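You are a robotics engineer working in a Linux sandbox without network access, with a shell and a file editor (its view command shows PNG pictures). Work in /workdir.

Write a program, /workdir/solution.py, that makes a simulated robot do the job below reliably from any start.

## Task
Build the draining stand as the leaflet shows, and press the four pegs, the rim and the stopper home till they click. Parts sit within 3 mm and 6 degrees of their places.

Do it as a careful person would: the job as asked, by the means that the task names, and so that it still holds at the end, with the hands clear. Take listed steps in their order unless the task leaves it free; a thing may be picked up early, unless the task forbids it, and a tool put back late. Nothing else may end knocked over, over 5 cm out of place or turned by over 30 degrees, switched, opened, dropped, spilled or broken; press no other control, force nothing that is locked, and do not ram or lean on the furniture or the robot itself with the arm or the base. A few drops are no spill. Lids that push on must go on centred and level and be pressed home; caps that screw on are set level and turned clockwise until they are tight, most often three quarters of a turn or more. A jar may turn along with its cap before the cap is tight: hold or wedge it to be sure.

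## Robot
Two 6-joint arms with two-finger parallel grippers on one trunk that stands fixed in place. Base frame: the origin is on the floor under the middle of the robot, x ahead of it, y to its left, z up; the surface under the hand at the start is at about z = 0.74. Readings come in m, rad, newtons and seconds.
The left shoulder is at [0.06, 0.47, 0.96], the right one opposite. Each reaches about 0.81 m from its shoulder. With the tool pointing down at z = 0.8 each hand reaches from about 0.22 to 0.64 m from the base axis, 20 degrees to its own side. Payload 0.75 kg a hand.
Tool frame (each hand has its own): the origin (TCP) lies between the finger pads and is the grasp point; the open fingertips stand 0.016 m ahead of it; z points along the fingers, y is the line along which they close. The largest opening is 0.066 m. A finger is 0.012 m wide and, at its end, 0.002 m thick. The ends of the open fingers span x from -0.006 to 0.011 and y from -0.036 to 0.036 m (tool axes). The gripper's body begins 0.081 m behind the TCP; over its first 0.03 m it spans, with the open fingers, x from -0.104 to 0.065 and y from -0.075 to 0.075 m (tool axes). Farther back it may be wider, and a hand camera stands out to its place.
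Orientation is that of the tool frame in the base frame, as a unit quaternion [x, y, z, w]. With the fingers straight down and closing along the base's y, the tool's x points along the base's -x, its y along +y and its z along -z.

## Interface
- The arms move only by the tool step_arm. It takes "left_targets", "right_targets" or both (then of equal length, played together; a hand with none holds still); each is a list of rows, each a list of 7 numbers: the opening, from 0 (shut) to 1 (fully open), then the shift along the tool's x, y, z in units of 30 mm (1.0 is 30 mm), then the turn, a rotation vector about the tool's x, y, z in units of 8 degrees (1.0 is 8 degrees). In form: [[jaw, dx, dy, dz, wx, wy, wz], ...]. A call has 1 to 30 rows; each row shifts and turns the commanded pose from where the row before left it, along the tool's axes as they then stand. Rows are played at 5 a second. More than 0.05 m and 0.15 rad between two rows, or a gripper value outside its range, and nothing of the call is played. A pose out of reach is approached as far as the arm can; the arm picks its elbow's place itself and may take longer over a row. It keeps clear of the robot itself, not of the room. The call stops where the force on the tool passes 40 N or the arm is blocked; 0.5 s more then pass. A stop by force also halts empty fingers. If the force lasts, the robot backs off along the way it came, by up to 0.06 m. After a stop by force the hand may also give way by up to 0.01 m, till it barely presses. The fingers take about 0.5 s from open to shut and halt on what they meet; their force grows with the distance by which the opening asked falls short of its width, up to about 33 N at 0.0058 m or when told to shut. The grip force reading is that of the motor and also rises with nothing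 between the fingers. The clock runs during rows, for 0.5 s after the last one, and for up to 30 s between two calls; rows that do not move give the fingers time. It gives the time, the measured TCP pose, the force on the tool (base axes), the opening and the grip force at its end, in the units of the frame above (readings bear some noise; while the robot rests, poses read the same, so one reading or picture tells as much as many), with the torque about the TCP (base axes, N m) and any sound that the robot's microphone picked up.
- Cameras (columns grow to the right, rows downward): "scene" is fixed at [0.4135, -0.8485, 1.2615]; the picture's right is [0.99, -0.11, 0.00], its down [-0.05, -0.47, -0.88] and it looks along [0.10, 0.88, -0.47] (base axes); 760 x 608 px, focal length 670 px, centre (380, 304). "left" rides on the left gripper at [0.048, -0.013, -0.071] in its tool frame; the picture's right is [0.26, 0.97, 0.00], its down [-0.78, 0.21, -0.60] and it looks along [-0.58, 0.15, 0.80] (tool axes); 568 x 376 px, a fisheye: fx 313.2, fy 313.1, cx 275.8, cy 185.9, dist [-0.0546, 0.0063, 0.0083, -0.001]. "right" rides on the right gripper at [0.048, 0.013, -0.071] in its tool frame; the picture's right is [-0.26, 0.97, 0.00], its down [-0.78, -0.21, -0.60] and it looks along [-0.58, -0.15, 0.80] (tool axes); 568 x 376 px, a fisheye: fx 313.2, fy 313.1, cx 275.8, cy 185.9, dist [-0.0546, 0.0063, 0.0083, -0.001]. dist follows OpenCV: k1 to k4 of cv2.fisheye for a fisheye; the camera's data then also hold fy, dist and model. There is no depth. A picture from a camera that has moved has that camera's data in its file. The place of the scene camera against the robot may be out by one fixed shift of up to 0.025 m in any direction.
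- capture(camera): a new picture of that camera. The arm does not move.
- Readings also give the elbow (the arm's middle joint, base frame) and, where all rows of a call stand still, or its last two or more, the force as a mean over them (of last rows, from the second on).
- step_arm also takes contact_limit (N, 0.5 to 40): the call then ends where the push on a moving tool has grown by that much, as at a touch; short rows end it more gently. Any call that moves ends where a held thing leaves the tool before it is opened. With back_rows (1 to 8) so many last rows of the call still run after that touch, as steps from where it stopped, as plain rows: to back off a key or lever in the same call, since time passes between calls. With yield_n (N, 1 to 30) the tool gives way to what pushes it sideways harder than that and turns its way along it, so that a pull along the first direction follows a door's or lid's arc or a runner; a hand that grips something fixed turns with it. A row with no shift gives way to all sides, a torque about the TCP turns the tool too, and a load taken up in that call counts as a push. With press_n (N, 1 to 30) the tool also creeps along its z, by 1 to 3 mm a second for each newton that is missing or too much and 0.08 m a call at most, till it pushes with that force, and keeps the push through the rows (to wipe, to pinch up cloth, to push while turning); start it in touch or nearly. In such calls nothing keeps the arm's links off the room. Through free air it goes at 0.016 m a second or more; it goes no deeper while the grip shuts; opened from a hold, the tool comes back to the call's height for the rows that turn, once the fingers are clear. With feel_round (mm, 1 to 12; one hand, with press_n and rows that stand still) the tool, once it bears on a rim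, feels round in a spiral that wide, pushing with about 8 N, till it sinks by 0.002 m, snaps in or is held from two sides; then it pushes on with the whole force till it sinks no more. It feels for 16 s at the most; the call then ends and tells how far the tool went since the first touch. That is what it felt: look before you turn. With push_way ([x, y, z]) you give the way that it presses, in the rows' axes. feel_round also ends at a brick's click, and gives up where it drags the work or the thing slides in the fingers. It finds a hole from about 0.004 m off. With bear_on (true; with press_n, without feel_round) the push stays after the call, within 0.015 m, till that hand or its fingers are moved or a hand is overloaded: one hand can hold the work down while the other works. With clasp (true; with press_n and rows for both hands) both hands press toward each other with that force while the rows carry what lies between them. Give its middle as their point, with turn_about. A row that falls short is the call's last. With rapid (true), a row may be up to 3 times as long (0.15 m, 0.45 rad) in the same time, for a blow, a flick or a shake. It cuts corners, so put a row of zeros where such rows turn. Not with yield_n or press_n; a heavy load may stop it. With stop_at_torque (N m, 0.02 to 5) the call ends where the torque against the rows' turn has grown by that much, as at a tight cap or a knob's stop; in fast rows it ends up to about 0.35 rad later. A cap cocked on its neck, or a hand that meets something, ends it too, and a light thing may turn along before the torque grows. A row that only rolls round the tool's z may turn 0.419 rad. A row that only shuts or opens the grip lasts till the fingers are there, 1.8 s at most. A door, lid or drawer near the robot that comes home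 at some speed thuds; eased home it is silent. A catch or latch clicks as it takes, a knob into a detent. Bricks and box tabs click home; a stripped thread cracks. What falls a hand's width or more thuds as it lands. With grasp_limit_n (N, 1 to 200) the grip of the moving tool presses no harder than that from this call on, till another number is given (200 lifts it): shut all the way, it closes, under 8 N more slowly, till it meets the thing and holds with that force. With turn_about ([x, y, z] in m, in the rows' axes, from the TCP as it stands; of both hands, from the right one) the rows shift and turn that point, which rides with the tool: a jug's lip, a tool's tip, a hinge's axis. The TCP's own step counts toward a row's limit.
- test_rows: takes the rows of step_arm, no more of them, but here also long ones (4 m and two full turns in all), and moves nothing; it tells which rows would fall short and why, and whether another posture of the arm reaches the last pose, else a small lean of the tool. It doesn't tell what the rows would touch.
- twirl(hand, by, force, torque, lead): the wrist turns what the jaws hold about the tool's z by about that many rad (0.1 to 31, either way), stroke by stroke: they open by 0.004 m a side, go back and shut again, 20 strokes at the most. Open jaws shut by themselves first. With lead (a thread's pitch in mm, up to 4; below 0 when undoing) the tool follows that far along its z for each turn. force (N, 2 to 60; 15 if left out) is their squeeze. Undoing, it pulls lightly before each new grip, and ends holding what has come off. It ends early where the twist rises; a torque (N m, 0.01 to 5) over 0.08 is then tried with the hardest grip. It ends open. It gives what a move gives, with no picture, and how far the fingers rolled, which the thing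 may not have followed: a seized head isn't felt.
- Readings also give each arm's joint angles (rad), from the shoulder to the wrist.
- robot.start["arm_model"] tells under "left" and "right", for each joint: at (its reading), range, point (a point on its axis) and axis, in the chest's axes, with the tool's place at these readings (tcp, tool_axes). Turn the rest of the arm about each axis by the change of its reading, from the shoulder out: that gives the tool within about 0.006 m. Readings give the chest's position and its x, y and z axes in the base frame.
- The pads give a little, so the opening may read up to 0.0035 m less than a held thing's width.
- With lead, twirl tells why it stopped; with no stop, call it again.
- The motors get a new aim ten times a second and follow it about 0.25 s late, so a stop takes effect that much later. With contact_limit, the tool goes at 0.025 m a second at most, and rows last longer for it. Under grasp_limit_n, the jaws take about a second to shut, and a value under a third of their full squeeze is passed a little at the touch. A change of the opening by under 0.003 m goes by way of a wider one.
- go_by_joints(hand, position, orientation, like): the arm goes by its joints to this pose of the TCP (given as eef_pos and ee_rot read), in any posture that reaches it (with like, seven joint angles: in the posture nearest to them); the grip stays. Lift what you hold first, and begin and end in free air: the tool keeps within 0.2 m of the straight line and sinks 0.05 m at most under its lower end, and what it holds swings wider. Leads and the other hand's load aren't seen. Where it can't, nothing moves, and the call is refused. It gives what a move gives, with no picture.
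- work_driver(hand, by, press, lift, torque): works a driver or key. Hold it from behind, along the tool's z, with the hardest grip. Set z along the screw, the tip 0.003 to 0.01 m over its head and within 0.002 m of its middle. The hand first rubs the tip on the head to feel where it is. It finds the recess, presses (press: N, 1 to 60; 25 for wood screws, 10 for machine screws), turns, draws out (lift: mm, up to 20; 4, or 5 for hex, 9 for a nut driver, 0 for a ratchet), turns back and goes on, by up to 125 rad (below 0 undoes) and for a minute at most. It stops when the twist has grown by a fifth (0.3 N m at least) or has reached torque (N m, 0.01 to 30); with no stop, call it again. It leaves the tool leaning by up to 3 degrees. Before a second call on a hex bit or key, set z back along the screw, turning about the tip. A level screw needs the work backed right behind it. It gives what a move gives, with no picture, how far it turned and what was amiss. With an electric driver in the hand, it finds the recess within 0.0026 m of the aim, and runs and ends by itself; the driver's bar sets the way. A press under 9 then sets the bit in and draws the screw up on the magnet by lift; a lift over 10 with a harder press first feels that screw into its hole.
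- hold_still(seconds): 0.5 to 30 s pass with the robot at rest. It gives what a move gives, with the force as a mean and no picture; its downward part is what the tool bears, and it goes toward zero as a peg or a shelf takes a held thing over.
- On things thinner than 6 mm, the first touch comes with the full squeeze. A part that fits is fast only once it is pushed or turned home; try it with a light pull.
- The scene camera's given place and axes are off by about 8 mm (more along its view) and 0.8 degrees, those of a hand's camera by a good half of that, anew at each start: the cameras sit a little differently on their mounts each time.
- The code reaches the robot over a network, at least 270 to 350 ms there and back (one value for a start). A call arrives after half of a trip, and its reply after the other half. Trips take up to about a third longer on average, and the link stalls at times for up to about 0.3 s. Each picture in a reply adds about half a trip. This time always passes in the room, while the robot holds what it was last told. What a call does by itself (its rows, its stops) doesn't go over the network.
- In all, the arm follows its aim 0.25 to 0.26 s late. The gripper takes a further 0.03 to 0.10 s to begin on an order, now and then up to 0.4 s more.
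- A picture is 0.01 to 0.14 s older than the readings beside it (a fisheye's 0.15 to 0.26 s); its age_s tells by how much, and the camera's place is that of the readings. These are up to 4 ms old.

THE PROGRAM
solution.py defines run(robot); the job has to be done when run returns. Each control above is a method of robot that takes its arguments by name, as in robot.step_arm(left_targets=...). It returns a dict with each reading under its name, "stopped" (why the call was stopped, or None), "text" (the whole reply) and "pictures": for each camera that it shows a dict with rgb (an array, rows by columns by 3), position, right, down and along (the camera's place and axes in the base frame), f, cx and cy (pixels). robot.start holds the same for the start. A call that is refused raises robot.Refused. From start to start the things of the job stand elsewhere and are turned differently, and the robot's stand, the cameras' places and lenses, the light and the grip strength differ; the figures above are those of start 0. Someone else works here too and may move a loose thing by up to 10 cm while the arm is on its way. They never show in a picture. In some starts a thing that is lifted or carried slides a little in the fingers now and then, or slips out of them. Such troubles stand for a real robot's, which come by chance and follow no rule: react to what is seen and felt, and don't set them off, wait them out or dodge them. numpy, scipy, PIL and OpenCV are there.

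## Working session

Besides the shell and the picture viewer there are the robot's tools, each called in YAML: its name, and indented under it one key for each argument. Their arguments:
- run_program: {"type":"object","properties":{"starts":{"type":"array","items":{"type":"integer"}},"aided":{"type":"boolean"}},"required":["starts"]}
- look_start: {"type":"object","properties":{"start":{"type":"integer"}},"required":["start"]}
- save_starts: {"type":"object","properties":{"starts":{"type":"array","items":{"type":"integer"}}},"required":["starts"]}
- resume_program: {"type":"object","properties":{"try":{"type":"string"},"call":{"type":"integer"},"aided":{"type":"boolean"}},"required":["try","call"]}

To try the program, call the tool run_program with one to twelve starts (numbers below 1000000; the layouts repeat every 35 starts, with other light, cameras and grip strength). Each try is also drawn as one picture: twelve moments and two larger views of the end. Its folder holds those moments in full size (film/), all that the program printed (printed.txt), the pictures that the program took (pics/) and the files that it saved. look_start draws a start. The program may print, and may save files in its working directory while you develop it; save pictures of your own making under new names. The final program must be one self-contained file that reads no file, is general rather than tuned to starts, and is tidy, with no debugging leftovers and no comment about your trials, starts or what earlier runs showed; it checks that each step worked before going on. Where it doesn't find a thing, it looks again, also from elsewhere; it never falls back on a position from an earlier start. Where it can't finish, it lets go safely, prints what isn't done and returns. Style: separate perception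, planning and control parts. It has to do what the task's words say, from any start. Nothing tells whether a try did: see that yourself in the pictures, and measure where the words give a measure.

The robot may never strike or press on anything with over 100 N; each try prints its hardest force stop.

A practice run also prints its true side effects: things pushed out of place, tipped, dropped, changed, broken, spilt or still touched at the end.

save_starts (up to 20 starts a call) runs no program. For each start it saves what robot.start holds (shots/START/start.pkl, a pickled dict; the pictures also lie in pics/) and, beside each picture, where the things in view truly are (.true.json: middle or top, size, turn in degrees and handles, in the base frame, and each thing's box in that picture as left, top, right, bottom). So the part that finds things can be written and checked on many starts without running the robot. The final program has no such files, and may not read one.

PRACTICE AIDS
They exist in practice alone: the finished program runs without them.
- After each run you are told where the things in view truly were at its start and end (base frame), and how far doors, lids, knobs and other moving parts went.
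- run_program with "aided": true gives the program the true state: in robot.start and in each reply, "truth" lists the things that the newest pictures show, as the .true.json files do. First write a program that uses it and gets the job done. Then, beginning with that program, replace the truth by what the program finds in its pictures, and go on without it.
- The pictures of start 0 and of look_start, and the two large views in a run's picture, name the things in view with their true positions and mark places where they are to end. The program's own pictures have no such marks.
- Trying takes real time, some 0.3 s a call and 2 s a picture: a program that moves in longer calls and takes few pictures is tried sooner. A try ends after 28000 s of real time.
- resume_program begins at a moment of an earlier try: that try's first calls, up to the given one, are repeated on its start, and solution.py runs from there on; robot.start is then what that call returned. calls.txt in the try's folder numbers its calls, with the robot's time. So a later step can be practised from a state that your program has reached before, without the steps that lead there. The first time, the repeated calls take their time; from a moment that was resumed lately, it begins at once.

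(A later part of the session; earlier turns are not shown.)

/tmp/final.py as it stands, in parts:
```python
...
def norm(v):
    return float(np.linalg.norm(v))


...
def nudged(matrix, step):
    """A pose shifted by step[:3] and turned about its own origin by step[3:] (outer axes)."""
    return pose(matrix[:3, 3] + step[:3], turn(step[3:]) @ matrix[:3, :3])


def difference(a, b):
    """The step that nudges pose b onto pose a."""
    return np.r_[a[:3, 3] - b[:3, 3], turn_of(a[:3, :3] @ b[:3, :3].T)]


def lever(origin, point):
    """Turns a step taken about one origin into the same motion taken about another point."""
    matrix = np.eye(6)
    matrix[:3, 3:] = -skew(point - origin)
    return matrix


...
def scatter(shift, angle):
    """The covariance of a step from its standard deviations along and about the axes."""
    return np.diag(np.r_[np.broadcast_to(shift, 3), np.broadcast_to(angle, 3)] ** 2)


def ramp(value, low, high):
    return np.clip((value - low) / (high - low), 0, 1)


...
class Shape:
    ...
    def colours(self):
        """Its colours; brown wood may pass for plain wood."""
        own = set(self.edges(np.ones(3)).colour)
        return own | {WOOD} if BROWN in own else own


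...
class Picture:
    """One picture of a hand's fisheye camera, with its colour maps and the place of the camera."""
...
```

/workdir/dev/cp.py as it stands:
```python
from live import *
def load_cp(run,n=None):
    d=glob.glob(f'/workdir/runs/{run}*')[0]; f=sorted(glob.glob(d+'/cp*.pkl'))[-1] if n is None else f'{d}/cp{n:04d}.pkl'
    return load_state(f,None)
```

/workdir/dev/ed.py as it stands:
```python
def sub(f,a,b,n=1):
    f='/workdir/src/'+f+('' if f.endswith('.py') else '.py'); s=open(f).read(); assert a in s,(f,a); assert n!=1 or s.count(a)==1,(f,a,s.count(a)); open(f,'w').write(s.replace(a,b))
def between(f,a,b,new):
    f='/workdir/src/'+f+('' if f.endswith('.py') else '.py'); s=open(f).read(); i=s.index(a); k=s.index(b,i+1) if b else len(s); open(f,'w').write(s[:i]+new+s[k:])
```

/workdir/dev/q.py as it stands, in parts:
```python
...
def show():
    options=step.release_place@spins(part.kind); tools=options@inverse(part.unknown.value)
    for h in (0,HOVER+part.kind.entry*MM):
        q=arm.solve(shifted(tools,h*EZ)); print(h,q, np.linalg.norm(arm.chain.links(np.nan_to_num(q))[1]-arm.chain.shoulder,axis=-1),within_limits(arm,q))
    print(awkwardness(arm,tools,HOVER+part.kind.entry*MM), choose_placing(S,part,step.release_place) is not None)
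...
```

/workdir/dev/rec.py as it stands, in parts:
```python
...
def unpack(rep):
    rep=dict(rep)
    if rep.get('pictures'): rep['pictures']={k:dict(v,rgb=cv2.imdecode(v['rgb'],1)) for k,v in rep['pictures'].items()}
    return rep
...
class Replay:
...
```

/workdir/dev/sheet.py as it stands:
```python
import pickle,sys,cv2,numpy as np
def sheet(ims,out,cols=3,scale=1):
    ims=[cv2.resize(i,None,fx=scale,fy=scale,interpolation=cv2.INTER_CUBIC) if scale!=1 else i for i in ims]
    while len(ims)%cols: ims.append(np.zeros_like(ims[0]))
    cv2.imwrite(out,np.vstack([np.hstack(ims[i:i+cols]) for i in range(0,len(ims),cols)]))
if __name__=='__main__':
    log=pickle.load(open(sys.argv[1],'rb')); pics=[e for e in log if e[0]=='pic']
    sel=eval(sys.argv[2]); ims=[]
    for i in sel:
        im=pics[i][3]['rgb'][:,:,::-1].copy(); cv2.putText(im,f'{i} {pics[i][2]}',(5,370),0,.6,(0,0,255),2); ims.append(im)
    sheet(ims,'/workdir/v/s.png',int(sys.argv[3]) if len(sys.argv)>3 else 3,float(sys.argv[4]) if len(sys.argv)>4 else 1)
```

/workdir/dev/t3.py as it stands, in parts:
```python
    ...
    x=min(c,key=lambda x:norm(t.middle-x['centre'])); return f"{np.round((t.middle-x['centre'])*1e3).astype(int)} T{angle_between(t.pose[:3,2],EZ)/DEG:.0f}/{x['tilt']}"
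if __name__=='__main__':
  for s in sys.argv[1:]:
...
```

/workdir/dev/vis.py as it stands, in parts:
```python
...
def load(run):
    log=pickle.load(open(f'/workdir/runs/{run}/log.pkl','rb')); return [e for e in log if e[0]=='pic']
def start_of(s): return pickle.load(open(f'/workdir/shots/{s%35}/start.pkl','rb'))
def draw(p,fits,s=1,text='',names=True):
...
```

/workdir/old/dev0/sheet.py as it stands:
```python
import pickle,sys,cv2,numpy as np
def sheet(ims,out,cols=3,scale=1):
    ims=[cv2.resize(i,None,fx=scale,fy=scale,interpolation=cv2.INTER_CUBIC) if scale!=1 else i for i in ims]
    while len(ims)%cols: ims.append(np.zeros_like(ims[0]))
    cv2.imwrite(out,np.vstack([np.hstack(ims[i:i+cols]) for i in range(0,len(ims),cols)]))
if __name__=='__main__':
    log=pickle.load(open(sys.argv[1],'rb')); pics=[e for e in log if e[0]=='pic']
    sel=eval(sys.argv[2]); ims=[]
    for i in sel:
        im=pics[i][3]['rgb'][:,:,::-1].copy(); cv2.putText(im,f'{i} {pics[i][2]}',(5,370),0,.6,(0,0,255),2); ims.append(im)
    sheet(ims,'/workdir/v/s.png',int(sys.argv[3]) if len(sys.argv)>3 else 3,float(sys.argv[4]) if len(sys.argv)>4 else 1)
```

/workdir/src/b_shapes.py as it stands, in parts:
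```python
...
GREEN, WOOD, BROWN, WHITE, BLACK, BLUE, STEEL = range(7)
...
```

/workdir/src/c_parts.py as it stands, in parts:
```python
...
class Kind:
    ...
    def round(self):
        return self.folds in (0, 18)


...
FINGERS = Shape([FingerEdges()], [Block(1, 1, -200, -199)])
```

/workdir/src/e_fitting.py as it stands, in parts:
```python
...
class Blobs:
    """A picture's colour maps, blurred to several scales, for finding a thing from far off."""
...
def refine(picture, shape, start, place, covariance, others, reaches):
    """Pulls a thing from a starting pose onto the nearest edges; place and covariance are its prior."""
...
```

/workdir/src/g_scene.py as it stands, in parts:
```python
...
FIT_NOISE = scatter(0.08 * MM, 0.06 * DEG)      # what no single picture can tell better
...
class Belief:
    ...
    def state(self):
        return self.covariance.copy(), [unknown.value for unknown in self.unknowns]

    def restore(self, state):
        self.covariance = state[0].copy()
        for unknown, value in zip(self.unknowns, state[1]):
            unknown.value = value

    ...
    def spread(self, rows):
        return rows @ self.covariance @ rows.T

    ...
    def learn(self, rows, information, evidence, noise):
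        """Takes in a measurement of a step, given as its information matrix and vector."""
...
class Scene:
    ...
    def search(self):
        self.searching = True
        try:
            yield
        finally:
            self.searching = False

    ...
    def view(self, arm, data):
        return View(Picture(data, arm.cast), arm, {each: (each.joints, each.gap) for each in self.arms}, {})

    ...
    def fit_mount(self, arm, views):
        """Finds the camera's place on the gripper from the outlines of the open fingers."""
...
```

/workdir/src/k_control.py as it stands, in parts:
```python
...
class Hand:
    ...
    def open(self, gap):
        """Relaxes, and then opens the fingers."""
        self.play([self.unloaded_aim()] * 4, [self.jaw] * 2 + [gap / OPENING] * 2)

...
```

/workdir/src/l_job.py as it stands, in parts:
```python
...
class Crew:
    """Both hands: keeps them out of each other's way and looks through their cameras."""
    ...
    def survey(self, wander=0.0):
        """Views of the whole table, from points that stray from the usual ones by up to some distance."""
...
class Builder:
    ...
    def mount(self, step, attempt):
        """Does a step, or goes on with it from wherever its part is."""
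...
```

```bash
cd /workdir; sed -n 243,261p src/c_parts.py; cat dev/par.sh; cat dev/vis.py; cat > dev/t15.py <<'E'
"""t15.py RUN...: the mount from the fingers against that after calibration"""
from cp import *
import io
def survey_views(d):
    R=rec.Replay.__new__(rec.Replay); f=open(d+'/log.pkl','rb'); log=[]
    while len(log)<36: log.append(pickle.load(f))
    R.log=log; R.start=rec.unpack(log[0][2]); R.n=0; R.last=[]; R.upto=35
    C=Crew(R); return C,C.survey(0)
if __name__=='__main__':
  for run in sys.argv[1:]:
    d=glob.glob(f'/workdir/runs/{run}*')[0]
    try: C,views=survey_views(d)
    except BaseException as e: print(run,'x',repr(e)); continue
    S=C.scene; out=run; B=load_cp(run)
    for arm,arm2 in zip(S.arms,B.scene.arms):
        own=[v for v in views if v.arm is arm]; told=arm.mount.value.copy(); S.fit_mount(arm,own)
        pic=Picture(dict(own[0].picture.data, rgb=np.median([v.picture.rgb for v in own], axis=0))); pic.colours[BLACK]=ramp(pic.smooth.max(axis=2),100,60); pic.pose=arm.mount.value
        fit=refine(pic,FINGERS,np.eye(4),np.eye(4),FIT_NOISE,(),(3,2))
        u=np.repeat([1e3,1/DEG],3)
        out+=f' | {arm.name[0]} ag {fit.agreement:.2f} m {np.round(difference(arm.mount.value,told)*u,1)} later {np.round(difference(arm2.mount.value,arm.mount.value)*u,1)}'
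        cv2.imwrite(f'/tmp/mount_{run}_{arm.name[0]}.png',draw(pic,{},1.5,run)) 
    print(out)
E
cd dev; python t15.py 024_start182 024_start183 023_start156 | cut -c1-300
```

```text
    camera = [(x, (y - 14) * side, z) for x, z in ((65, -80), (52, -69), (54, -93), (24, -84), (24, -90)) for y in (-10, 10)]
    return [corners(*box) * MM for box in ((24, 72, -111, -81), (29, 24, -140, -83, -75), (32, 32, -200, -111))] + [np.array(camera) * MM]


class FingerEdges:
    """The outlines of the open fingers as their own camera sees them."""

    def edges(self, eye):
        lines = (((8.87, 2.1, 15.6), (19.1, 24, -35), 14, (0, 1, 1)), ((8.87, 0.07, 15.6), (-1, 0.07, 15.6), 5, (0, -1, 1)),
                 ((-1, 0.07, 15.6), (-19, 5, -35), 14, (0, -1, 0)))
        pieces = []
        for (a, b, count, outward), side in itertools.product(lines, (1, -1)):
            mirror, way = np.array([1, side, 1]), np.subtract(b, a)
            points = (a + np.linspace(0.1, 0.85, count)[:, None] * way) * MM + (0, OPENING / 2, 0)
            pieces.append(Edges.of(points * mirror, unit(way) * mirror, -unit(outward) * mirror, BLACK, OUTLINE))
        return pieces


FINGERS = Shape([FingerEdges()], [Block(1, 1, -200, -199)])
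# par.sh script args...: runs a script on two halves of the arguments
s=$1; shift; export OMP_NUM_THREADS=1 OPENBLAS_NUM_THREADS=1
A=$(printf '%s\n' "$@" | awk 'NR%2==0'); B=$(printf '%s\n' "$@" | awk 'NR%2==1')
python $s $A > /tmp/a.txt 2>&1 & python $s $B > /tmp/b.txt 2>&1; wait; cat /tmp/a.txt /tmp/b.txt | cut -c1-${W:-250}
import sys; sys.path[:0]=['/workdir/src','/workdir/dev']
import pickle,time,glob,os
import importlib
globals().update({k:v for k,v in vars(importlib.import_module(os.path.basename(sorted(glob.glob('/workdir/src/[a-z]_*.py'))[-1])[:-3])).items() if not k.startswith('__')})
from sheet import sheet
from plot import plot
np.set_printoptions(precision=2,suppress=True,linewidth=200)
def load(run):
    log=pickle.load(open(f'/workdir/runs/{run}/log.pkl','rb')); return [e for e in log if e[0]=='pic']
def start_of(s): return pickle.load(open(f'/workdir/shots/{s%35}/start.pkl','rb'))
def draw(p,fits,s=1,text='',names=True):
    im=cv2.resize(np.ascontiguousarray(p.rgb[:,:,::-1]).astype(np.uint8),None,fx=s,fy=s,interpolation=cv2.INTER_CUBIC)
    cv2.drawContours(im,cv2.findContours(cv2.resize(p.blocked,None,fx=s,fy=s,interpolation=0),cv2.RETR_LIST,1)[0],-1,(120,60,60))
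    for t,f in fits.items():
        if not f: continue
        for u,h in zip(f.overlay.pixels,f.hits):
            cv2.circle(im,tuple(np.rint(((u+.5)*s-.5)*8).astype(int)),int(2+2*s),(0,255,255) if h>.05 else (0,0,255),-1,cv2.LINE_AA,3)
        if names: cv2.putText(im,f'{f.agreement:.2f}',tuple((f.overlay.pixels.mean(0)*s).astype(int)),0,.4,(255,0,255) if convincing(f) else (0,0,255),1)
    cv2.putText(im,text,(4,im.shape[0]-6),0,.5,(0,0,255),1)
    return im
024_start182 | l ag 1.00 m [-0.2  0.3  2.2 -0.1 -0.3 -0. ] later [-0.   0.   0.2  0.  -0.   0. ] | r ag 0.65 m [-3.2 -2.4  2.1 -0.1 -0.2  0.1] later [ 0.9  0.1 -4.1 -0.2 -0.1 -0.1]
024_start183 | l ag 1.00 m [  8.4   2.7 -12.7  -0.1  -0.2   0. ] later [ 0.1  0.4  0.   0.2 -0.1  0.1] | r ag 1.00 m [-7.3  0.1 -1.2 -0.1 -0.1  0.2] later [-0.2 -0.  -0.1 -0.   0.1 -0. ]
023_start156 | l ag 1.00 m [-5.  -3.2  6.2  0.4 -0.2 -0. ] later [-0.1  0.1  0.   0.1  0.1  0. ] | r ag 1.00 m [ 5.6  4.3 -3.5 -0.   0.2  0.1] later [-0.   0.1 -0.   0.   0.   0. ]
```

```bash
cd /workdir/dev; ls ../runs | grep -E "^0(09|1[0-9]|2[0-4])_" | while read r; do [ -f ../runs/$r/log.pkl ] && grep -q "^34 stock" ../runs/$r/say.txt && echo $r; done > /tmp/allruns.txt; wc -l /tmp/allruns.txt; time bash par.sh t15.py $(cat /tmp/allruns.txt) > /tmp/mounts.txt; awk '{print $1}' /tmp/mounts.txt | wc -l; grep -v "l ag 1.00.*r ag 1.00" /tmp/mounts.txt | cut -c1-250
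```

```text
69 /tmp/allruns.txt
69
013_start69 | l ag 1.00 m [-7.   2.4  4.4 -0.1 -0.5  0.3] later [-0.   0.3 -0.   0.2  0.   0.1] | r ag 0.97 m [-2.4  1.8 -1.6 -0.1 -0.2 -0. ] later [-0.1  0.  -0.2  0.   0.1  0. ]
020_start112 | l ag 1.00 m [-1.7 -3.1  5.7 -0.2  0.1  0.2] later [-0.2 -0.1 -0.  -0.1  0.1 -0. ] | r ag 0.98 m [ 0.7 -3.3 -0.7  0.1 -0.1 -0.1] later [-0.1  0.2  0.   0.1  0.1  0. ]
023_start141 | l ag 1.00 m [-3.1 -1.4  8.9 -0.3 -0.   0.3] later [-0.1  0.1  0.   0.1  0.1  0. ] | r ag 0.97 m [ 3.3  5.2 -6.7 -0.3 -0.2  0. ] later [ 0.1 -0.1  0.  -0.1 -0.1 -0. ]
023_start145 | l ag 0.98 m [ 5.4  1.9 -5.5  0.1 -0.3 -0.4] later [ 0.1  0.2 -0.1  0.1 -0.   0.1] | r ag 1.00 m [-0.4 -1.6  2.7 -0.1  0.2  0.5] later [-0.   0.2  0.   0.1 -0.   0. ]
023_start161 | l ag 1.00 m [  9.8  -0.6 -10.5  -0.1  -0.1  -0.2] later [ 0.1  0.1  0.1  0.  -0.1  0. ] | r ag 0.81 m [-4.3  0.4 -3.2 -0.   0.3  0.1] later [-0.3 -0.  -0.1 -0.   0.2 -0. ]
010_start8 x EOFError('Ran out of input')
012_start99 | l ag 0.83 m [ 1.3  3.5  4.2 -0.1 -0.   1. ] later [ 0.6 -1.  -0.6 -0.3 -0.4 -0.2] | r ag 1.00 m [-0.4 -3.4  3.3  0.4  0.3 -0. ] later [-0.2  0.2 -0.   0.1  0.1  0.1]
015_start46 | l ag 1.00 m [ 4.9 -2.6 -7.8 -0.4 -0.3  0.2] later [ 0.  -0.1  0.1 -0.  -0.1 -0. ] | r ag 0.98 m [-3.2 -5.8  2.2  0.2 -0.7 -0. ] later [ 0.1 -0.   0.1 -0.  -0.1 -0. ]
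020_start118 | l ag 1.00 m [ 1.1 -0.  -1.4  0.1  0.3 -0.5] later [-0.2  0.1 -0.1  0.   0.1  0. ] | r ag 0.98 m [ 1.7  3.9  2.6  0.4  0.4 -0. ] later [-0.2  0.4  0.   0.2  0.1  0.1]
023_start164 | l ag 0.98 m [-4.4 -4.7  2.7  0.2 -0.   0. ] later [-0.   0.3 -0.1  0.2  0.1  0.1] | r ag 1.00 m [ 8.4 -1.4 -7.4  0.  -0.2  0.3] later [ 0.2  0.1  0.1  0.1 -0.2  0. ]
024_start176 | l ag 1.00 m [ 3.3  4.4  0.5 -0.3  0.1  0.1] later [-0.   0.2 -0.   0.1 -0.   0. ] | r ag 0.48 m [-6.8 -2.4  4.2  0.   0.1  0.2] later [-0.5  0.4 -1.9  0.1  0.4  0.2]
024_start182 | l ag 1.00 m [-0.2  0.3  2.2 -0.1 -0.3 -0. ] later [-0.   0.   0.2  0.  -0.   0. ] | r ag 0.65 m [-3.2 -2.4  2.1 -0.1 -0.2  0.1] later [ 0.9  0.1 -4.1 -0.2 -0.1 -0.1]grep: ../runs/009_start0/say.txt: No such file or directory
grep: ../runs/009_start15/say.txt: No such file or directory
grep: ../runs/009_start17/say.txt: No such file or directory
grep: ../runs/009_start20/say.txt: No such file or directory
grep: ../runs/009_start21/say.txt: No such file or directory
grep: ../runs/009_start24/say.txt: No such file or directory
grep: ../runs/009_start28/say.txt: No such file or directory
grep: ../runs/009_start29/say.txt: No such file or directory
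grep: ../runs/009_start33/say.txt: No such file or directory
grep: ../runs/009_start34/say.txt: No such file or directory
grep: ../runs/009_start6/say.txt: No such file or directory
grep: ../runs/009_start7/say.txt: No such file or directory

real	0m29.778s
user	0m53.678s
sys	0m1.585s
```

View /tmp/mount_024_start182_r.png

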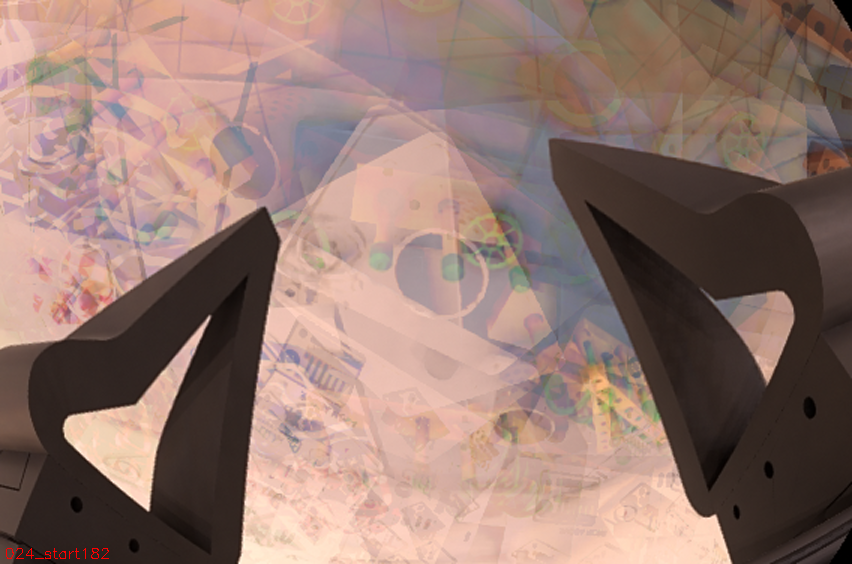

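```bash
cd /workdir/dev; python - <<'E'
import cv2
from sheet import sheet
ims=[cv2.imread(f'/tmp/mount_{n}.png') for n in ('024_start176_r','023_start161_r','012_start99_l','023_start141_r')]
sheet(ims,'/workdir/v/s.png',2,0.7)
E
```

```text
(no output)
```

View /workdir/v/s.png

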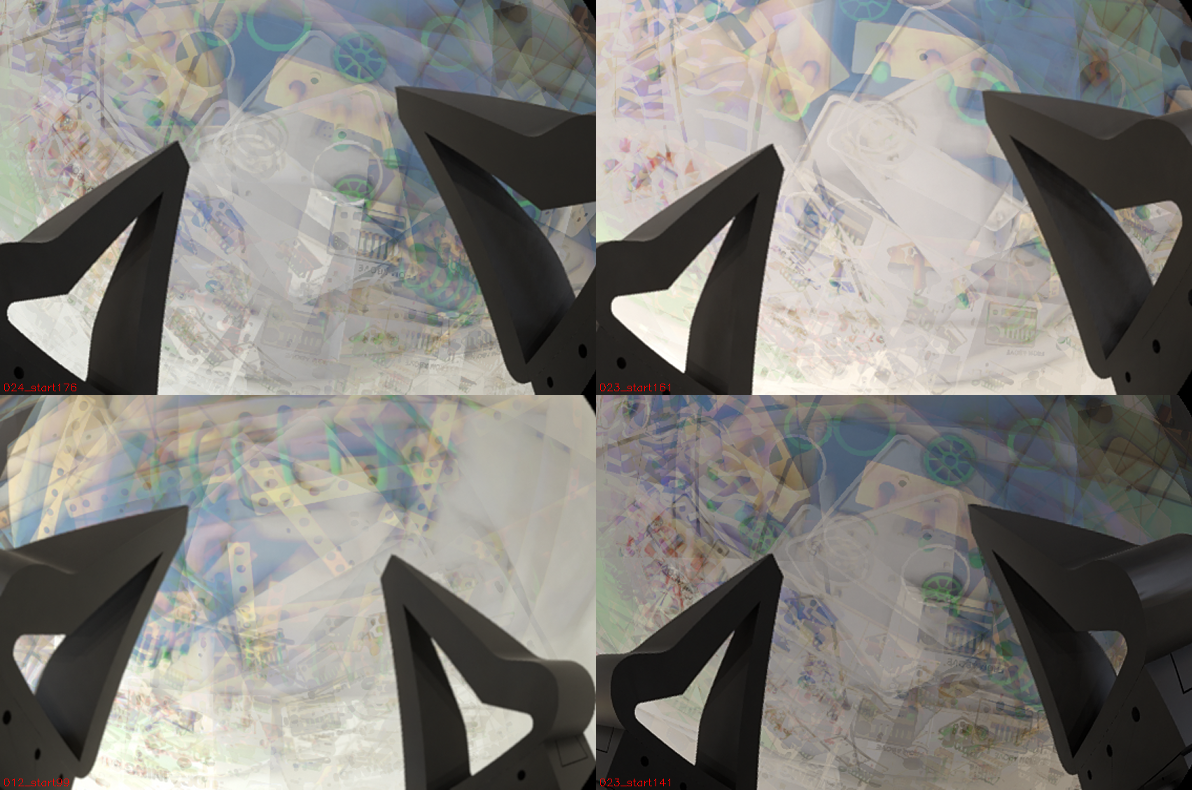

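```bash
cd /workdir/dev; cat ed.py; python - <<'E'
from ed import *
between('g_scene','    def fit_mount(self, arm, views):','        arm.lens.pose = arm.mount.value','''    def fit_mount(self, arm, views):
        """Finds the camera's place on the gripper from the outlines of the open fingers, however bright they show; tells how well they fit."""
        picture = Picture(dict(views[0].picture.data, rgb=np.median([view.picture.rgb for view in views], axis=0)))
        rows, here = -self.belief.rows((arm.mount, lever(arm.mount.value[:3, 3], np.zeros(3)))), np.eye(4)
        for noise in (scatter(1 * MM, 0.3 * DEG), FIT_NOISE):
            picture.pose, covariance, fits = arm.mount.value, self.belief.spread(rows) + FIT_NOISE, []
            for darkness in (80, 105, 130, 60):
                picture.colours[BLACK] = ramp(picture.smooth.max(axis=2), 1.25 * darkness, 0.75 * darkness)
                for start, reaches in ((here, (45, 30, 18)), (search(Blobs(picture), FINGERS, here, covariance, ()), ())):
                    fits.append(refine(picture, FINGERS, start, here, covariance, (), (*reaches, 10, 5, 3, 2)))
            fit = max(fits, key=merit)
            self.belief.learn(rows, fit.information, fit.information @ difference(fit.pose, here) + fit.pull, noise)
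''')
E
sed -n '/def fit_mount/,/^def convincing/p' ../src/g_scene.py
```

```text
def sub(f,a,b,n=1):
    f='/workdir/src/'+f+('' if f.endswith('.py') else '.py'); s=open(f).read(); assert a in s,(f,a); assert n!=1 or s.count(a)==1,(f,a,s.count(a)); open(f,'w').write(s.replace(a,b))
def between(f,a,b,new):
    f='/workdir/src/'+f+('' if f.endswith('.py') else '.py'); s=open(f).read(); i=s.index(a); k=s.index(b,i+1) if b else len(s); open(f,'w').write(s[:i]+new+s[k:])
    def fit_mount(self, arm, views):
        """Finds the camera's place on the gripper from the outlines of the open fingers, however bright they show; tells how well they fit."""
        picture = Picture(dict(views[0].picture.data, rgb=np.median([view.picture.rgb for view in views], axis=0)))
        rows, here = -self.belief.rows((arm.mount, lever(arm.mount.value[:3, 3], np.zeros(3)))), np.eye(4)
        for noise in (scatter(1 * MM, 0.3 * DEG), FIT_NOISE):
            picture.pose, covariance, fits = arm.mount.value, self.belief.spread(rows) + FIT_NOISE, []
            for darkness in (80, 105, 130, 60):
                picture.colours[BLACK] = ramp(picture.smooth.max(axis=2), 1.25 * darkness, 0.75 * darkness)
                for start, reaches in ((here, (45, 30, 18)), (search(Blobs(picture), FINGERS, here, covariance, ()), ())):
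                    fits.append(refine(picture, FINGERS, start, here, covariance, (), (*reaches, 10, 5, 3, 2)))
            fit = max(fits, key=merit)
            self.belief.learn(rows, fit.information, fit.information @ difference(fit.pose, here) + fit.pull, noise)
        arm.lens.pose = arm.mount.value
        arm.lens.block_out(finger_hulls(OPENING) + finger_hulls(OPENING - 6 * MM))


def convincing(fit):
```

```bash
cd /workdir/dev; python - <<'E'
from ed import *
sub('g_scene',', however bright they show; tells how well they fit."""',', however bright they show."""')
E
cat > t16.py <<'E'
"""t16.py RUN...: fit_mount from the told mount and from perturbed ones"""
from t15 import *
u=np.repeat([1e3,1/DEG],3); rnd=np.random.default_rng(1)
for run in sys.argv[1:]:
    d=glob.glob(f'/workdir/runs/{run}*')[0]
    try: C,views=survey_views(d)
    except BaseException as e: continue
    S=C.scene; out=run; B=load_cp(run); t0=time.time()
    for arm,arm2 in zip(S.arms,B.scene.arms):
        own=[v for v in views if v.arm is arm]; st=S.belief.state(); S.fit_mount(arm,own); best=arm.mount.value
        pic=Picture(dict(own[0].picture.data, rgb=np.median([v.picture.rgb for v in own], axis=0))); pic.colours[BLACK]=ramp(pic.smooth.max(axis=2),150,110); pic.pose=arm.mount.value
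        fit=refine(pic,FINGERS,np.eye(4),np.eye(4),FIT_NOISE,(),(3,2)); errs=[]
        for k in range(3):
            S.belief.restore(st); arm.mount.value=nudged(best,np.r_[rnd.normal(0,6e-3,3),rnd.normal(0,.3*DEG,3)]); S.fit_mount(arm,own); errs.append(norm(difference(arm.mount.value,best)[:3])*1e3)
        out+=f' | {arm.name[0]} ag {fit.agreement:.2f} vs run {norm(difference(arm2.mount.value,best)[:3])*1e3:.1f} perturbed {np.round(errs,1)}'
    print(out,f'{(time.time()-t0)/8:.2f}s')
E
time bash par.sh t16.py $(cat /tmp/allruns.txt) > /tmp/mounts2.txt; cat /tmp/mounts2.txt
```

```text
012_start70 | l ag 1.00 vs run 0.7 perturbed [0.2 0.1 0. ] | r ag 1.00 vs run 0.5 perturbed [0.1 0.1 0.4] 0.34s
012_start78 | l ag 1.00 vs run 0.8 perturbed [0.4 0.3 0.4] | r ag 1.00 vs run 0.5 perturbed [0.3 0.2 0.2] 0.33s
013_start52 | l ag 1.00 vs run 0.2 perturbed [0.1 0.3 0.1] | r ag 1.00 vs run 0.1 perturbed [0.2 0.1 0.1] 0.33s
013_start69 | l ag 1.00 vs run 0.3 perturbed [0.1 0.2 0.1] | r ag 1.00 vs run 0.3 perturbed [0.1 0.3 0.1] 0.35s
014_start36 | l ag 1.00 vs run 0.1 perturbed [0.1 0.1 0.2] | r ag 1.00 vs run 0.1 perturbed [0.3 0.1 0.2] 0.33s
014_start38 | l ag 1.00 vs run 0.3 perturbed [0.2 0.1 0.6] | r ag 1.00 vs run 0.3 perturbed [0.8 0.6 0.3] 0.33s
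015_start40 | l ag 1.00 vs run 0.1 perturbed [0.1 0.3 0.5] | r ag 1.00 vs run 0.2 perturbed [0.1 0.4 0.1] 0.33s
015_start45 | l ag 1.00 vs run 0.1 perturbed [0.3 0.3 0.4] | r ag 1.00 vs run 0.1 perturbed [0.4 0.1 0.1] 0.32s
015_start47 | l ag 1.00 vs run 0.1 perturbed [0.2 0.2 0.2] | r ag 1.00 vs run 0.3 perturbed [0.3 0.1 0.1] 0.32s
015_start49 | l ag 1.00 vs run 0.2 perturbed [0.1 0.2 0.2] | r ag 1.00 vs run 0.1 perturbed [0.1 0.2 0.3] 0.32s
018_start104 | l ag 1.00 vs run 0.3 perturbed [0.1 0.4 0.2] | r ag 1.00 vs run 0.1 perturbed [0.4 0.1 0.1] 0.32s
018_start19 | l ag 1.00 vs run 0.2 perturbed [0.2 0.4 0.2] | r ag 1.00 vs run 0.1 perturbed [0.1 0.2 0.2] 0.32s
018_start23 | l ag 1.00 vs run 0.1 perturbed [0.2 0.1 0.1] | r ag 1.00 vs run 0.1 perturbed [0.1 0.5 0.2] 0.31s
018_start26 | l ag 1.00 vs run 0.1 perturbed [0.3 0.1 0.2] | r ag 1.00 vs run 0.1 perturbed [0.1 0.3 0.4] 0.32s
018_start30 | l ag 1.00 vs run 0.5 perturbed [0.4 0.2 0.2] | r ag 1.00 vs run 0.2 perturbed [0.1 0.2 0.4] 0.32s
018_start32 | l ag 1.00 vs run 0.4 perturbed [0.4 0.3 0.3] | r ag 1.00 vs run 0.1 perturbed [0.3 0.2 0.1] 0.31s
020_start105 | l ag 1.00 vs run 0.3 perturbed [0.1 0.2 0.3] | r ag 1.00 vs run 0.0 perturbed [0.  0.4 0.3] 0.31s
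020_start110 | l ag 1.00 vs run 0.2 perturbed [0.  0.1 0.3] | r ag 1.00 vs run 0.1 perturbed [0.3 0.1 0.5] 0.31s
020_start112 | l ag 1.00 vs run 0.2 perturbed [0.2 0.4 0.2] | r ag 1.00 vs run 0.2 perturbed [0.2 0.1 0.3] 0.31s
020_start115 | l ag 1.00 vs run 0.1 perturbed [0.4 0.2 0.3] | r ag 1.00 vs run 0.2 perturbed [0.2 0.4 0.1] 0.31s
020_start119 | l ag 1.00 vs run 0.3 perturbed [0.1 0.2 0.1] | r ag 1.00 vs run 0.1 perturbed [0.1 0.2 0.2] 0.34s
020_start125 | l ag 1.00 vs run 0.4 perturbed [0.1 0.3 0. ] | r ag 1.00 vs run 0.2 perturbed [0.9 0.1 0.2] 0.33s
023_start141 | l ag 1.00 vs run 0.1 perturbed [0.3 0.2 0. ] | r ag 0.97 vs run 0.2 perturbed [0.1 0.1 0.1] 0.34s
023_start145 | l ag 0.98 vs run 0.3 perturbed [0.2 0.4 0.3] | r ag 1.00 vs run 0.2 perturbed [0.2 0.3 0.2] 0.36s
023_start151 | l ag 1.00 vs run 0.2 perturbed [0.3 0.2 0.2] | r ag 1.00 vs run 0.3 perturbed [0.5 0.2 0.2] 0.36s
023_start156 | l ag 1.00 vs run 0.2 perturbed [0.1 0.3 0.2] | r ag 1.00 vs run 0.1 perturbed [0.3 0.3 0.3] 0.35s
023_start161 | l ag 1.00 vs run 0.2 perturbed [0.6 0.1 0.5] | r ag 1.00 vs run 0.3 perturbed [0.4 0.2 0. ] 0.35s
023_start168 | l ag 1.00 vs run 0.1 perturbed [0.1 0.2 0.1] | r ag 1.00 vs run 0.2 perturbed [0.1 0.3 0.2] 0.35s
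024_start175 | l ag 1.00 vs run 0.1 perturbed [0.2 0.3 0.1] | r ag 1.00 vs run 0.1 perturbed [0.1 0.  0.8] 0.35s
024_start177 | l ag 1.00 vs run 0.2 perturbed [0.5 0.5 0.2] | r ag 1.00 vs run 0.1 perturbed [0.6 0.1 0.2] 0.35s
024_start179 | l ag 1.00 vs run 0.5 perturbed [0.1 0.2 0.1] | r ag 1.00 vs run 0.2 perturbed [0.2 0.2 0.1] 0.36s
024_start181 | l ag 1.00 vs run 0.2 perturbed [0.2 0.1 0.1] | r ag 1.00 vs run 0.3 perturbed [0.3 0.2 0.3] 0.36s
024_start183 | l ag 1.00 vs run 0.5 perturbed [0.6 0.3 0.4] | r ag 1.00 vs run 0.2 perturbed [0.1 0.2 0.3] 0.36s
024_start185 | l ag 1.00 vs run 0.4 perturbed [0.1 0.2 0.3] | r ag 1.00 vs run 0.2 perturbed [0.2 0.2 0.3] 0.35s
012_start77 | l ag 1.00 vs run 0.3 perturbed [0.1 0.2 0.1] | r ag 1.00 vs run 0.7 perturbed [0.3 0.2 0.7] 0.34s
012_start99 | l ag 1.00 vs run 7.6 perturbed [0.2 0.1 0.2] | r ag 1.00 vs run 0.2 perturbed [0.1 0.1 0.3] 0.33s
013_start64 | l ag 1.00 vs run 0.3 perturbed [0.  0.2 0.1] | r ag 1.00 vs run 0.2 perturbed [0.1 0.3 0.2] 0.33s
013_start77 | l ag 1.00 vs run 0.2 perturbed [0.2 0.3 0.1] | r ag 1.00 vs run 0.4 perturbed [0.3 0.2 0.5] 0.33s
014_start37 | l ag 1.00 vs run 0.1 perturbed [0.2 0.1 0.3] | r ag 1.00 vs run 0.1 perturbed [0.2 0.1 0.1] 0.32s
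014_start39 | l ag 1.00 vs run 0.2 perturbed [0.3 0.2 0.3] | r ag 1.00 vs run 0.0 perturbed [0.5 0.3 0.2] 0.33s
015_start44 | l ag 1.00 vs run 0.2 perturbed [0.2 0.1 0.1] | r ag 1.00 vs run 0.1 perturbed [0.1 0.4 0.1] 0.33s
015_start46 | l ag 1.00 vs run 0.1 perturbed [0.4 0.4 0.4] | r ag 1.00 vs run 0.1 perturbed [0.4 0.2 0.2] 0.32s
015_start48 | l ag 1.00 vs run 0.4 perturbed [0.3 0.2 0. ] | r ag 1.00 vs run 0.3 perturbed [0.4 0.1 0.1] 0.33s
015_start51 | l ag 1.00 vs run 0.2 perturbed [0.1 0.1 0.3] | r ag 1.00 vs run 0.2 perturbed [0.1 0.3 0.3] 0.33s
018_start18 | l ag 1.00 vs run 0.2 perturbed [0.  0.1 0.1] | r ag 1.00 vs run 0.2 perturbed [0.4 0.1 0.2] 0.34s
018_start22 | l ag 1.00 vs run 0.3 perturbed [0.2 0.3 0.2] | r ag 1.00 vs run 0.2 perturbed [0.2 0.1 0.2] 0.32s
018_start25 | l ag 1.00 vs run 0.1 perturbed [0.1 0.1 0.2] | r ag 1.00 vs run 0.1 perturbed [0.1 0.3 0.1] 0.30s
018_start27 | l ag 1.00 vs run 0.1 perturbed [0.5 0.2 0.3] | r ag 1.00 vs run 0.3 perturbed [0.2 0.3 0.1] 0.33s
018_start31 | l ag 1.00 vs run 0.2 perturbed [0.2 0.5 0.4] | r ag 1.00 vs run 0.1 perturbed [0.1 0.1 0.2] 0.32s
018_start82 | l ag 1.00 vs run 0.3 perturbed [0.3 0.2 0.2] | r ag 1.00 vs run 0.3 perturbed [0.3 0.2 0.3] 0.31s
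020_start107 | l ag 1.00 vs run 0.1 perturbed [0.1 0.2 0.2] | r ag 1.00 vs run 0.3 perturbed [0.2 0.3 0.5] 0.31s
020_start111 | l ag 1.00 vs run 0.3 perturbed [0.3 0.2 0.7] | r ag 1.00 vs run 0.2 perturbed [0.2 0.2 0.7] 0.31s
020_start114 | l ag 1.00 vs run 0.2 perturbed [0.3 0.4 0.3] | r ag 1.00 vs run 0.3 perturbed [0.3 0.1 0.1] 0.32s
020_start118 | l ag 1.00 vs run 0.2 perturbed [0.5 0.2 0.3] | r ag 0.98 vs run 0.5 perturbed [0.1 0.7 0.4] 0.34s
020_start120 | l ag 1.00 vs run 0.1 perturbed [0.1 0.1 0.1] | r ag 1.00 vs run 0.2 perturbed [0.4 0.1 0.1] 0.35s
020_start134 | l ag 1.00 vs run 0.3 perturbed [0.3 0.3 0.4] | r ag 1.00 vs run 0.3 perturbed [0.5 0.3 0.5] 0.35s
023_start143 | l ag 1.00 vs run 0.2 perturbed [0.3 0.2 0.1] | r ag 1.00 vs run 0.1 perturbed [0.1 0.1 0.1] 0.35s
023_start148 | l ag 1.00 vs run 0.5 perturbed [0.1 0.2 0.4] | r ag 1.00 vs run 0.0 perturbed [0.4 0.2 0.2] 0.36s
023_start153 | l ag 1.00 vs run 0.3 perturbed [0.4 0.2 0.2] | r ag 1.00 vs run 0.3 perturbed [0.5 0.2 0.2] 0.34s
023_start157 | l ag 1.00 vs run 0.2 perturbed [0.1 0.3 0.2] | r ag 1.00 vs run 0.1 perturbed [0.3 0.1 0.3] 0.34s
023_start164 | l ag 0.98 vs run 0.3 perturbed [0.3 0.2 0. ] | r ag 1.00 vs run 0.2 perturbed [0.7 0.2 0.3] 0.33s
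023_start173 | l ag 1.00 vs run 0.1 perturbed [0.1 0.3 0.2] | r ag 1.00 vs run 0.1 perturbed [0.1 0.2 0.4] 0.34s
024_start176 | l ag 1.00 vs run 0.2 perturbed [0.2 0.3 0.1] | r ag 1.00 vs run 3.9 perturbed [0.1 0.1 0.6] 0.34s
024_start178 | l ag 1.00 vs run 0.1 perturbed [0.3 0.3 0.2] | r ag 1.00 vs run 0.1 perturbed [0.5 0.2 0.2] 0.35s
024_start180 | l ag 1.00 vs run 0.3 perturbed [0.2 0.  0.1] | r ag 1.00 vs run 0.2 perturbed [0.1 0.2 0. ] 0.36s
024_start182 | l ag 1.00 vs run 0.2 perturbed [0.1 0.1 0. ] | r ag 1.00 vs run 6.9 perturbed [0.4 0.4 0.4] 0.36s
024_start184 | l ag 1.00 vs run 0.2 perturbed [0.6 0.2 0.3] | r ag 1.00 vs run 0.2 perturbed [0.3 0.3 0.3] 0.36s
024_start186 | l ag 1.00 vs run 0.2 perturbed [0.1 0.2 0.2] | r ag 1.00 vs run 0.2 perturbed [0.2 0.3 0.5] 0.35s
real	1m49.986s
user	3m35.382s
sys	0m1.131s
```

```bash
cd /workdir; f(){ grep -v "settle\|watch\|aligned\|pecked" runs/024_start$1/say.txt | awk -v a=$2 -v b=$3 '$1>=a && $1<=b' | cut -c1-170; }; grep -n "GIVEN UP" runs/024_start{175,176,181,184}/say.txt; echo == 184; f 184 150 300 | head -60; echo == 176; f 176 270 400 | head -40
```

```text
runs/024_start175/say.txt:221:369 GIVEN UP
runs/024_start176/say.txt:154:348 GIVEN UP
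runs/024_start181/say.txt:64:166 GIVEN UP
runs/024_start181/say.txt:206:617 GIVEN UP
runs/024_start184/say.txt:136:289 GIVEN UP
runs/024_start184/say.txt:251:703 GIVEN UP
== 184
150    held 0.67 gap 56.9
151 INJECT drop of rim at row 12/19
153 SETBACK the rim slipped out of the fingers
167    found rim 0.69 [ 547.2  -178.64  772.27] T149
167  direct None staged inf
167  aside rim to [ 467.9  -232.38  767.4 ] yaw 0
167  grip rim right cost 0.3 (0, 0, 11) lean 20 gap 66
174    gripped 56.3 of 57.6
176    held 0.85 gap 56.3
176    set down at [ 467.9  -232.38  759.7 ] drop 4 unrest 0
183 SETBACK no hand can take the rim to its seat
183  direct None staged inf
183 base shift [-0.  0.  0.]
183  aside rim to [ 467.9  -232.34  767.4 ] yaw 0
183  grip rim right cost 0.2 (0, 0, 11) lean 0 gap 66
189    gripped 56.3 of 57.6
191    held 0.83 gap 56.3
191    set down at [ 467.9  -232.34  759.7 ] drop 0 unrest 0
198 SETBACK no hand can take the rim to its seat
198  direct None staged inf
198 base shift [-0.  0.  0.]
198  aside rim to [ 467.85 -232.38  767.4 ] yaw 0
198  grip rim right cost 0.1 (0, 0, 11) lean 0 gap 66
204    gripped 56.9 of 57.6
206    held 0.88 gap 56.9
206    set down at [ 467.85 -232.38  759.7 ] drop 0 unrest 0
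213 SETBACK no hand can take the rim to its seat
213  direct None staged inf
213 base shift [-0.  0.  0.]
213  aside rim to [ 467.84 -232.38  767.4 ] yaw 0
213  grip rim right cost 0.2 (0, 0, 11) lean 0 gap 66
220    gripped 56.4 of 57.6
222    held 0.76 gap 56.4
222    set down at [ 467.84 -232.38  759.7 ] drop 0 unrest 0
229 SETBACK no hand can take the rim to its seat
229  direct None staged inf
229 base shift [-0.  0.  0.]
229  aside rim to [ 467.85 -232.39  767.4 ] yaw 0
229  grip rim right cost 0.1 (0, 0, 11) lean 0 gap 66
235    gripped 56.5 of 57.6
237    held 0.87 gap 56.5
237    set down at [ 467.85 -232.39  759.7 ] drop 0 unrest 0
244 SETBACK no hand can take the rim to its seat
244  direct None staged inf
244 base shift [-0.  0.  0.]
244  aside rim to [ 467.85 -232.37  767.4 ] yaw 0
244  grip rim right cost 0.1 (0, 0, 11) lean 0 gap 66
250    gripped 56.3 of 57.6
252    held 0.85 gap 56.3
252    set down at [ 467.85 -232.37  759.7 ] drop 0 unrest 0
259 SETBACK no hand can take the rim to its seat
259  direct None staged inf
259 base shift [-0.  0.  0.]
259  aside rim to [ 467.84 -232.37  767.4 ] yaw 0
259  grip rim right cost 0.1 (0, 0, 11) lean 0 gap 66
265    gripped 56.2 of 57.6
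267    held 0.83 gap 56.2
267    set down at [ 467.84 -232.37  759.7 ] drop 4 unrest 0
274 SETBACK no hand can take the rim to its seat
274  direct None staged inf
== 176
273    heard snap
273    press 3: miss 0.50 h 0.1 tilt 0.3  F [ 2.7  2.7 16.1] gap 22.7
277    left True True rel [103.84 -54.68   7.28]: miss 0.04 h 0.5 tilt 0.3 r1.00 l1.00 
277 == checkpoint peg bar real 1297 cpu 195
277 base shift [-0.  0.  0.]
277  grip peg bar left cost 0.2 (0, 0, np.float64(11.0)) lean 10 gap 45
286    gripped 27.2 of 28.0
288    held 0.94 gap 27.2
288 INJECT drop of peg bar at row 3/9
290 SETBACK the peg bar slipped out of the fingers
306    found peg bar 0.48 [460.98  46.18 799.13] T0
319    found peg bar 0.6 [401.98  36.51 765.84] T90
319  direct None staged 3.451538003442
319  aside peg bar to [ 437.81 -259.06  761.  ] yaw 60
319  grip peg bar right cost 1.4 (0, np.float64(10.0), np.float64(10.0)) lean 20 gap 37
323    MOVED peg bar [-0.58 -0.14 -0.77  0.24  0.17  0.41] 78 0.76 -> 88 0.90
326    gripped 19.8 of 20.0
328    held 0.57 gap 19.8
328    set down at [ 443.38 -262.27  768.66] drop 0 unrest 40
348    found peg bar 0.81 [ 434.98 -253.78  761.1 ] T156
348 SETBACK no hand can take the peg bar to its seat
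348  direct None staged inf
348 base shift [-0.  0.  0.]
348 SETBACK no hand can get at the peg bar
348  direct None staged inf
348 base shift [-0.  0.  0.]
348 SETBACK no hand can get at the peg bar
348 == checkpoint peg bar real 1635 cpu 262
348 GIVEN UP
352 == checkpoint  real 1654 cpu 262
```

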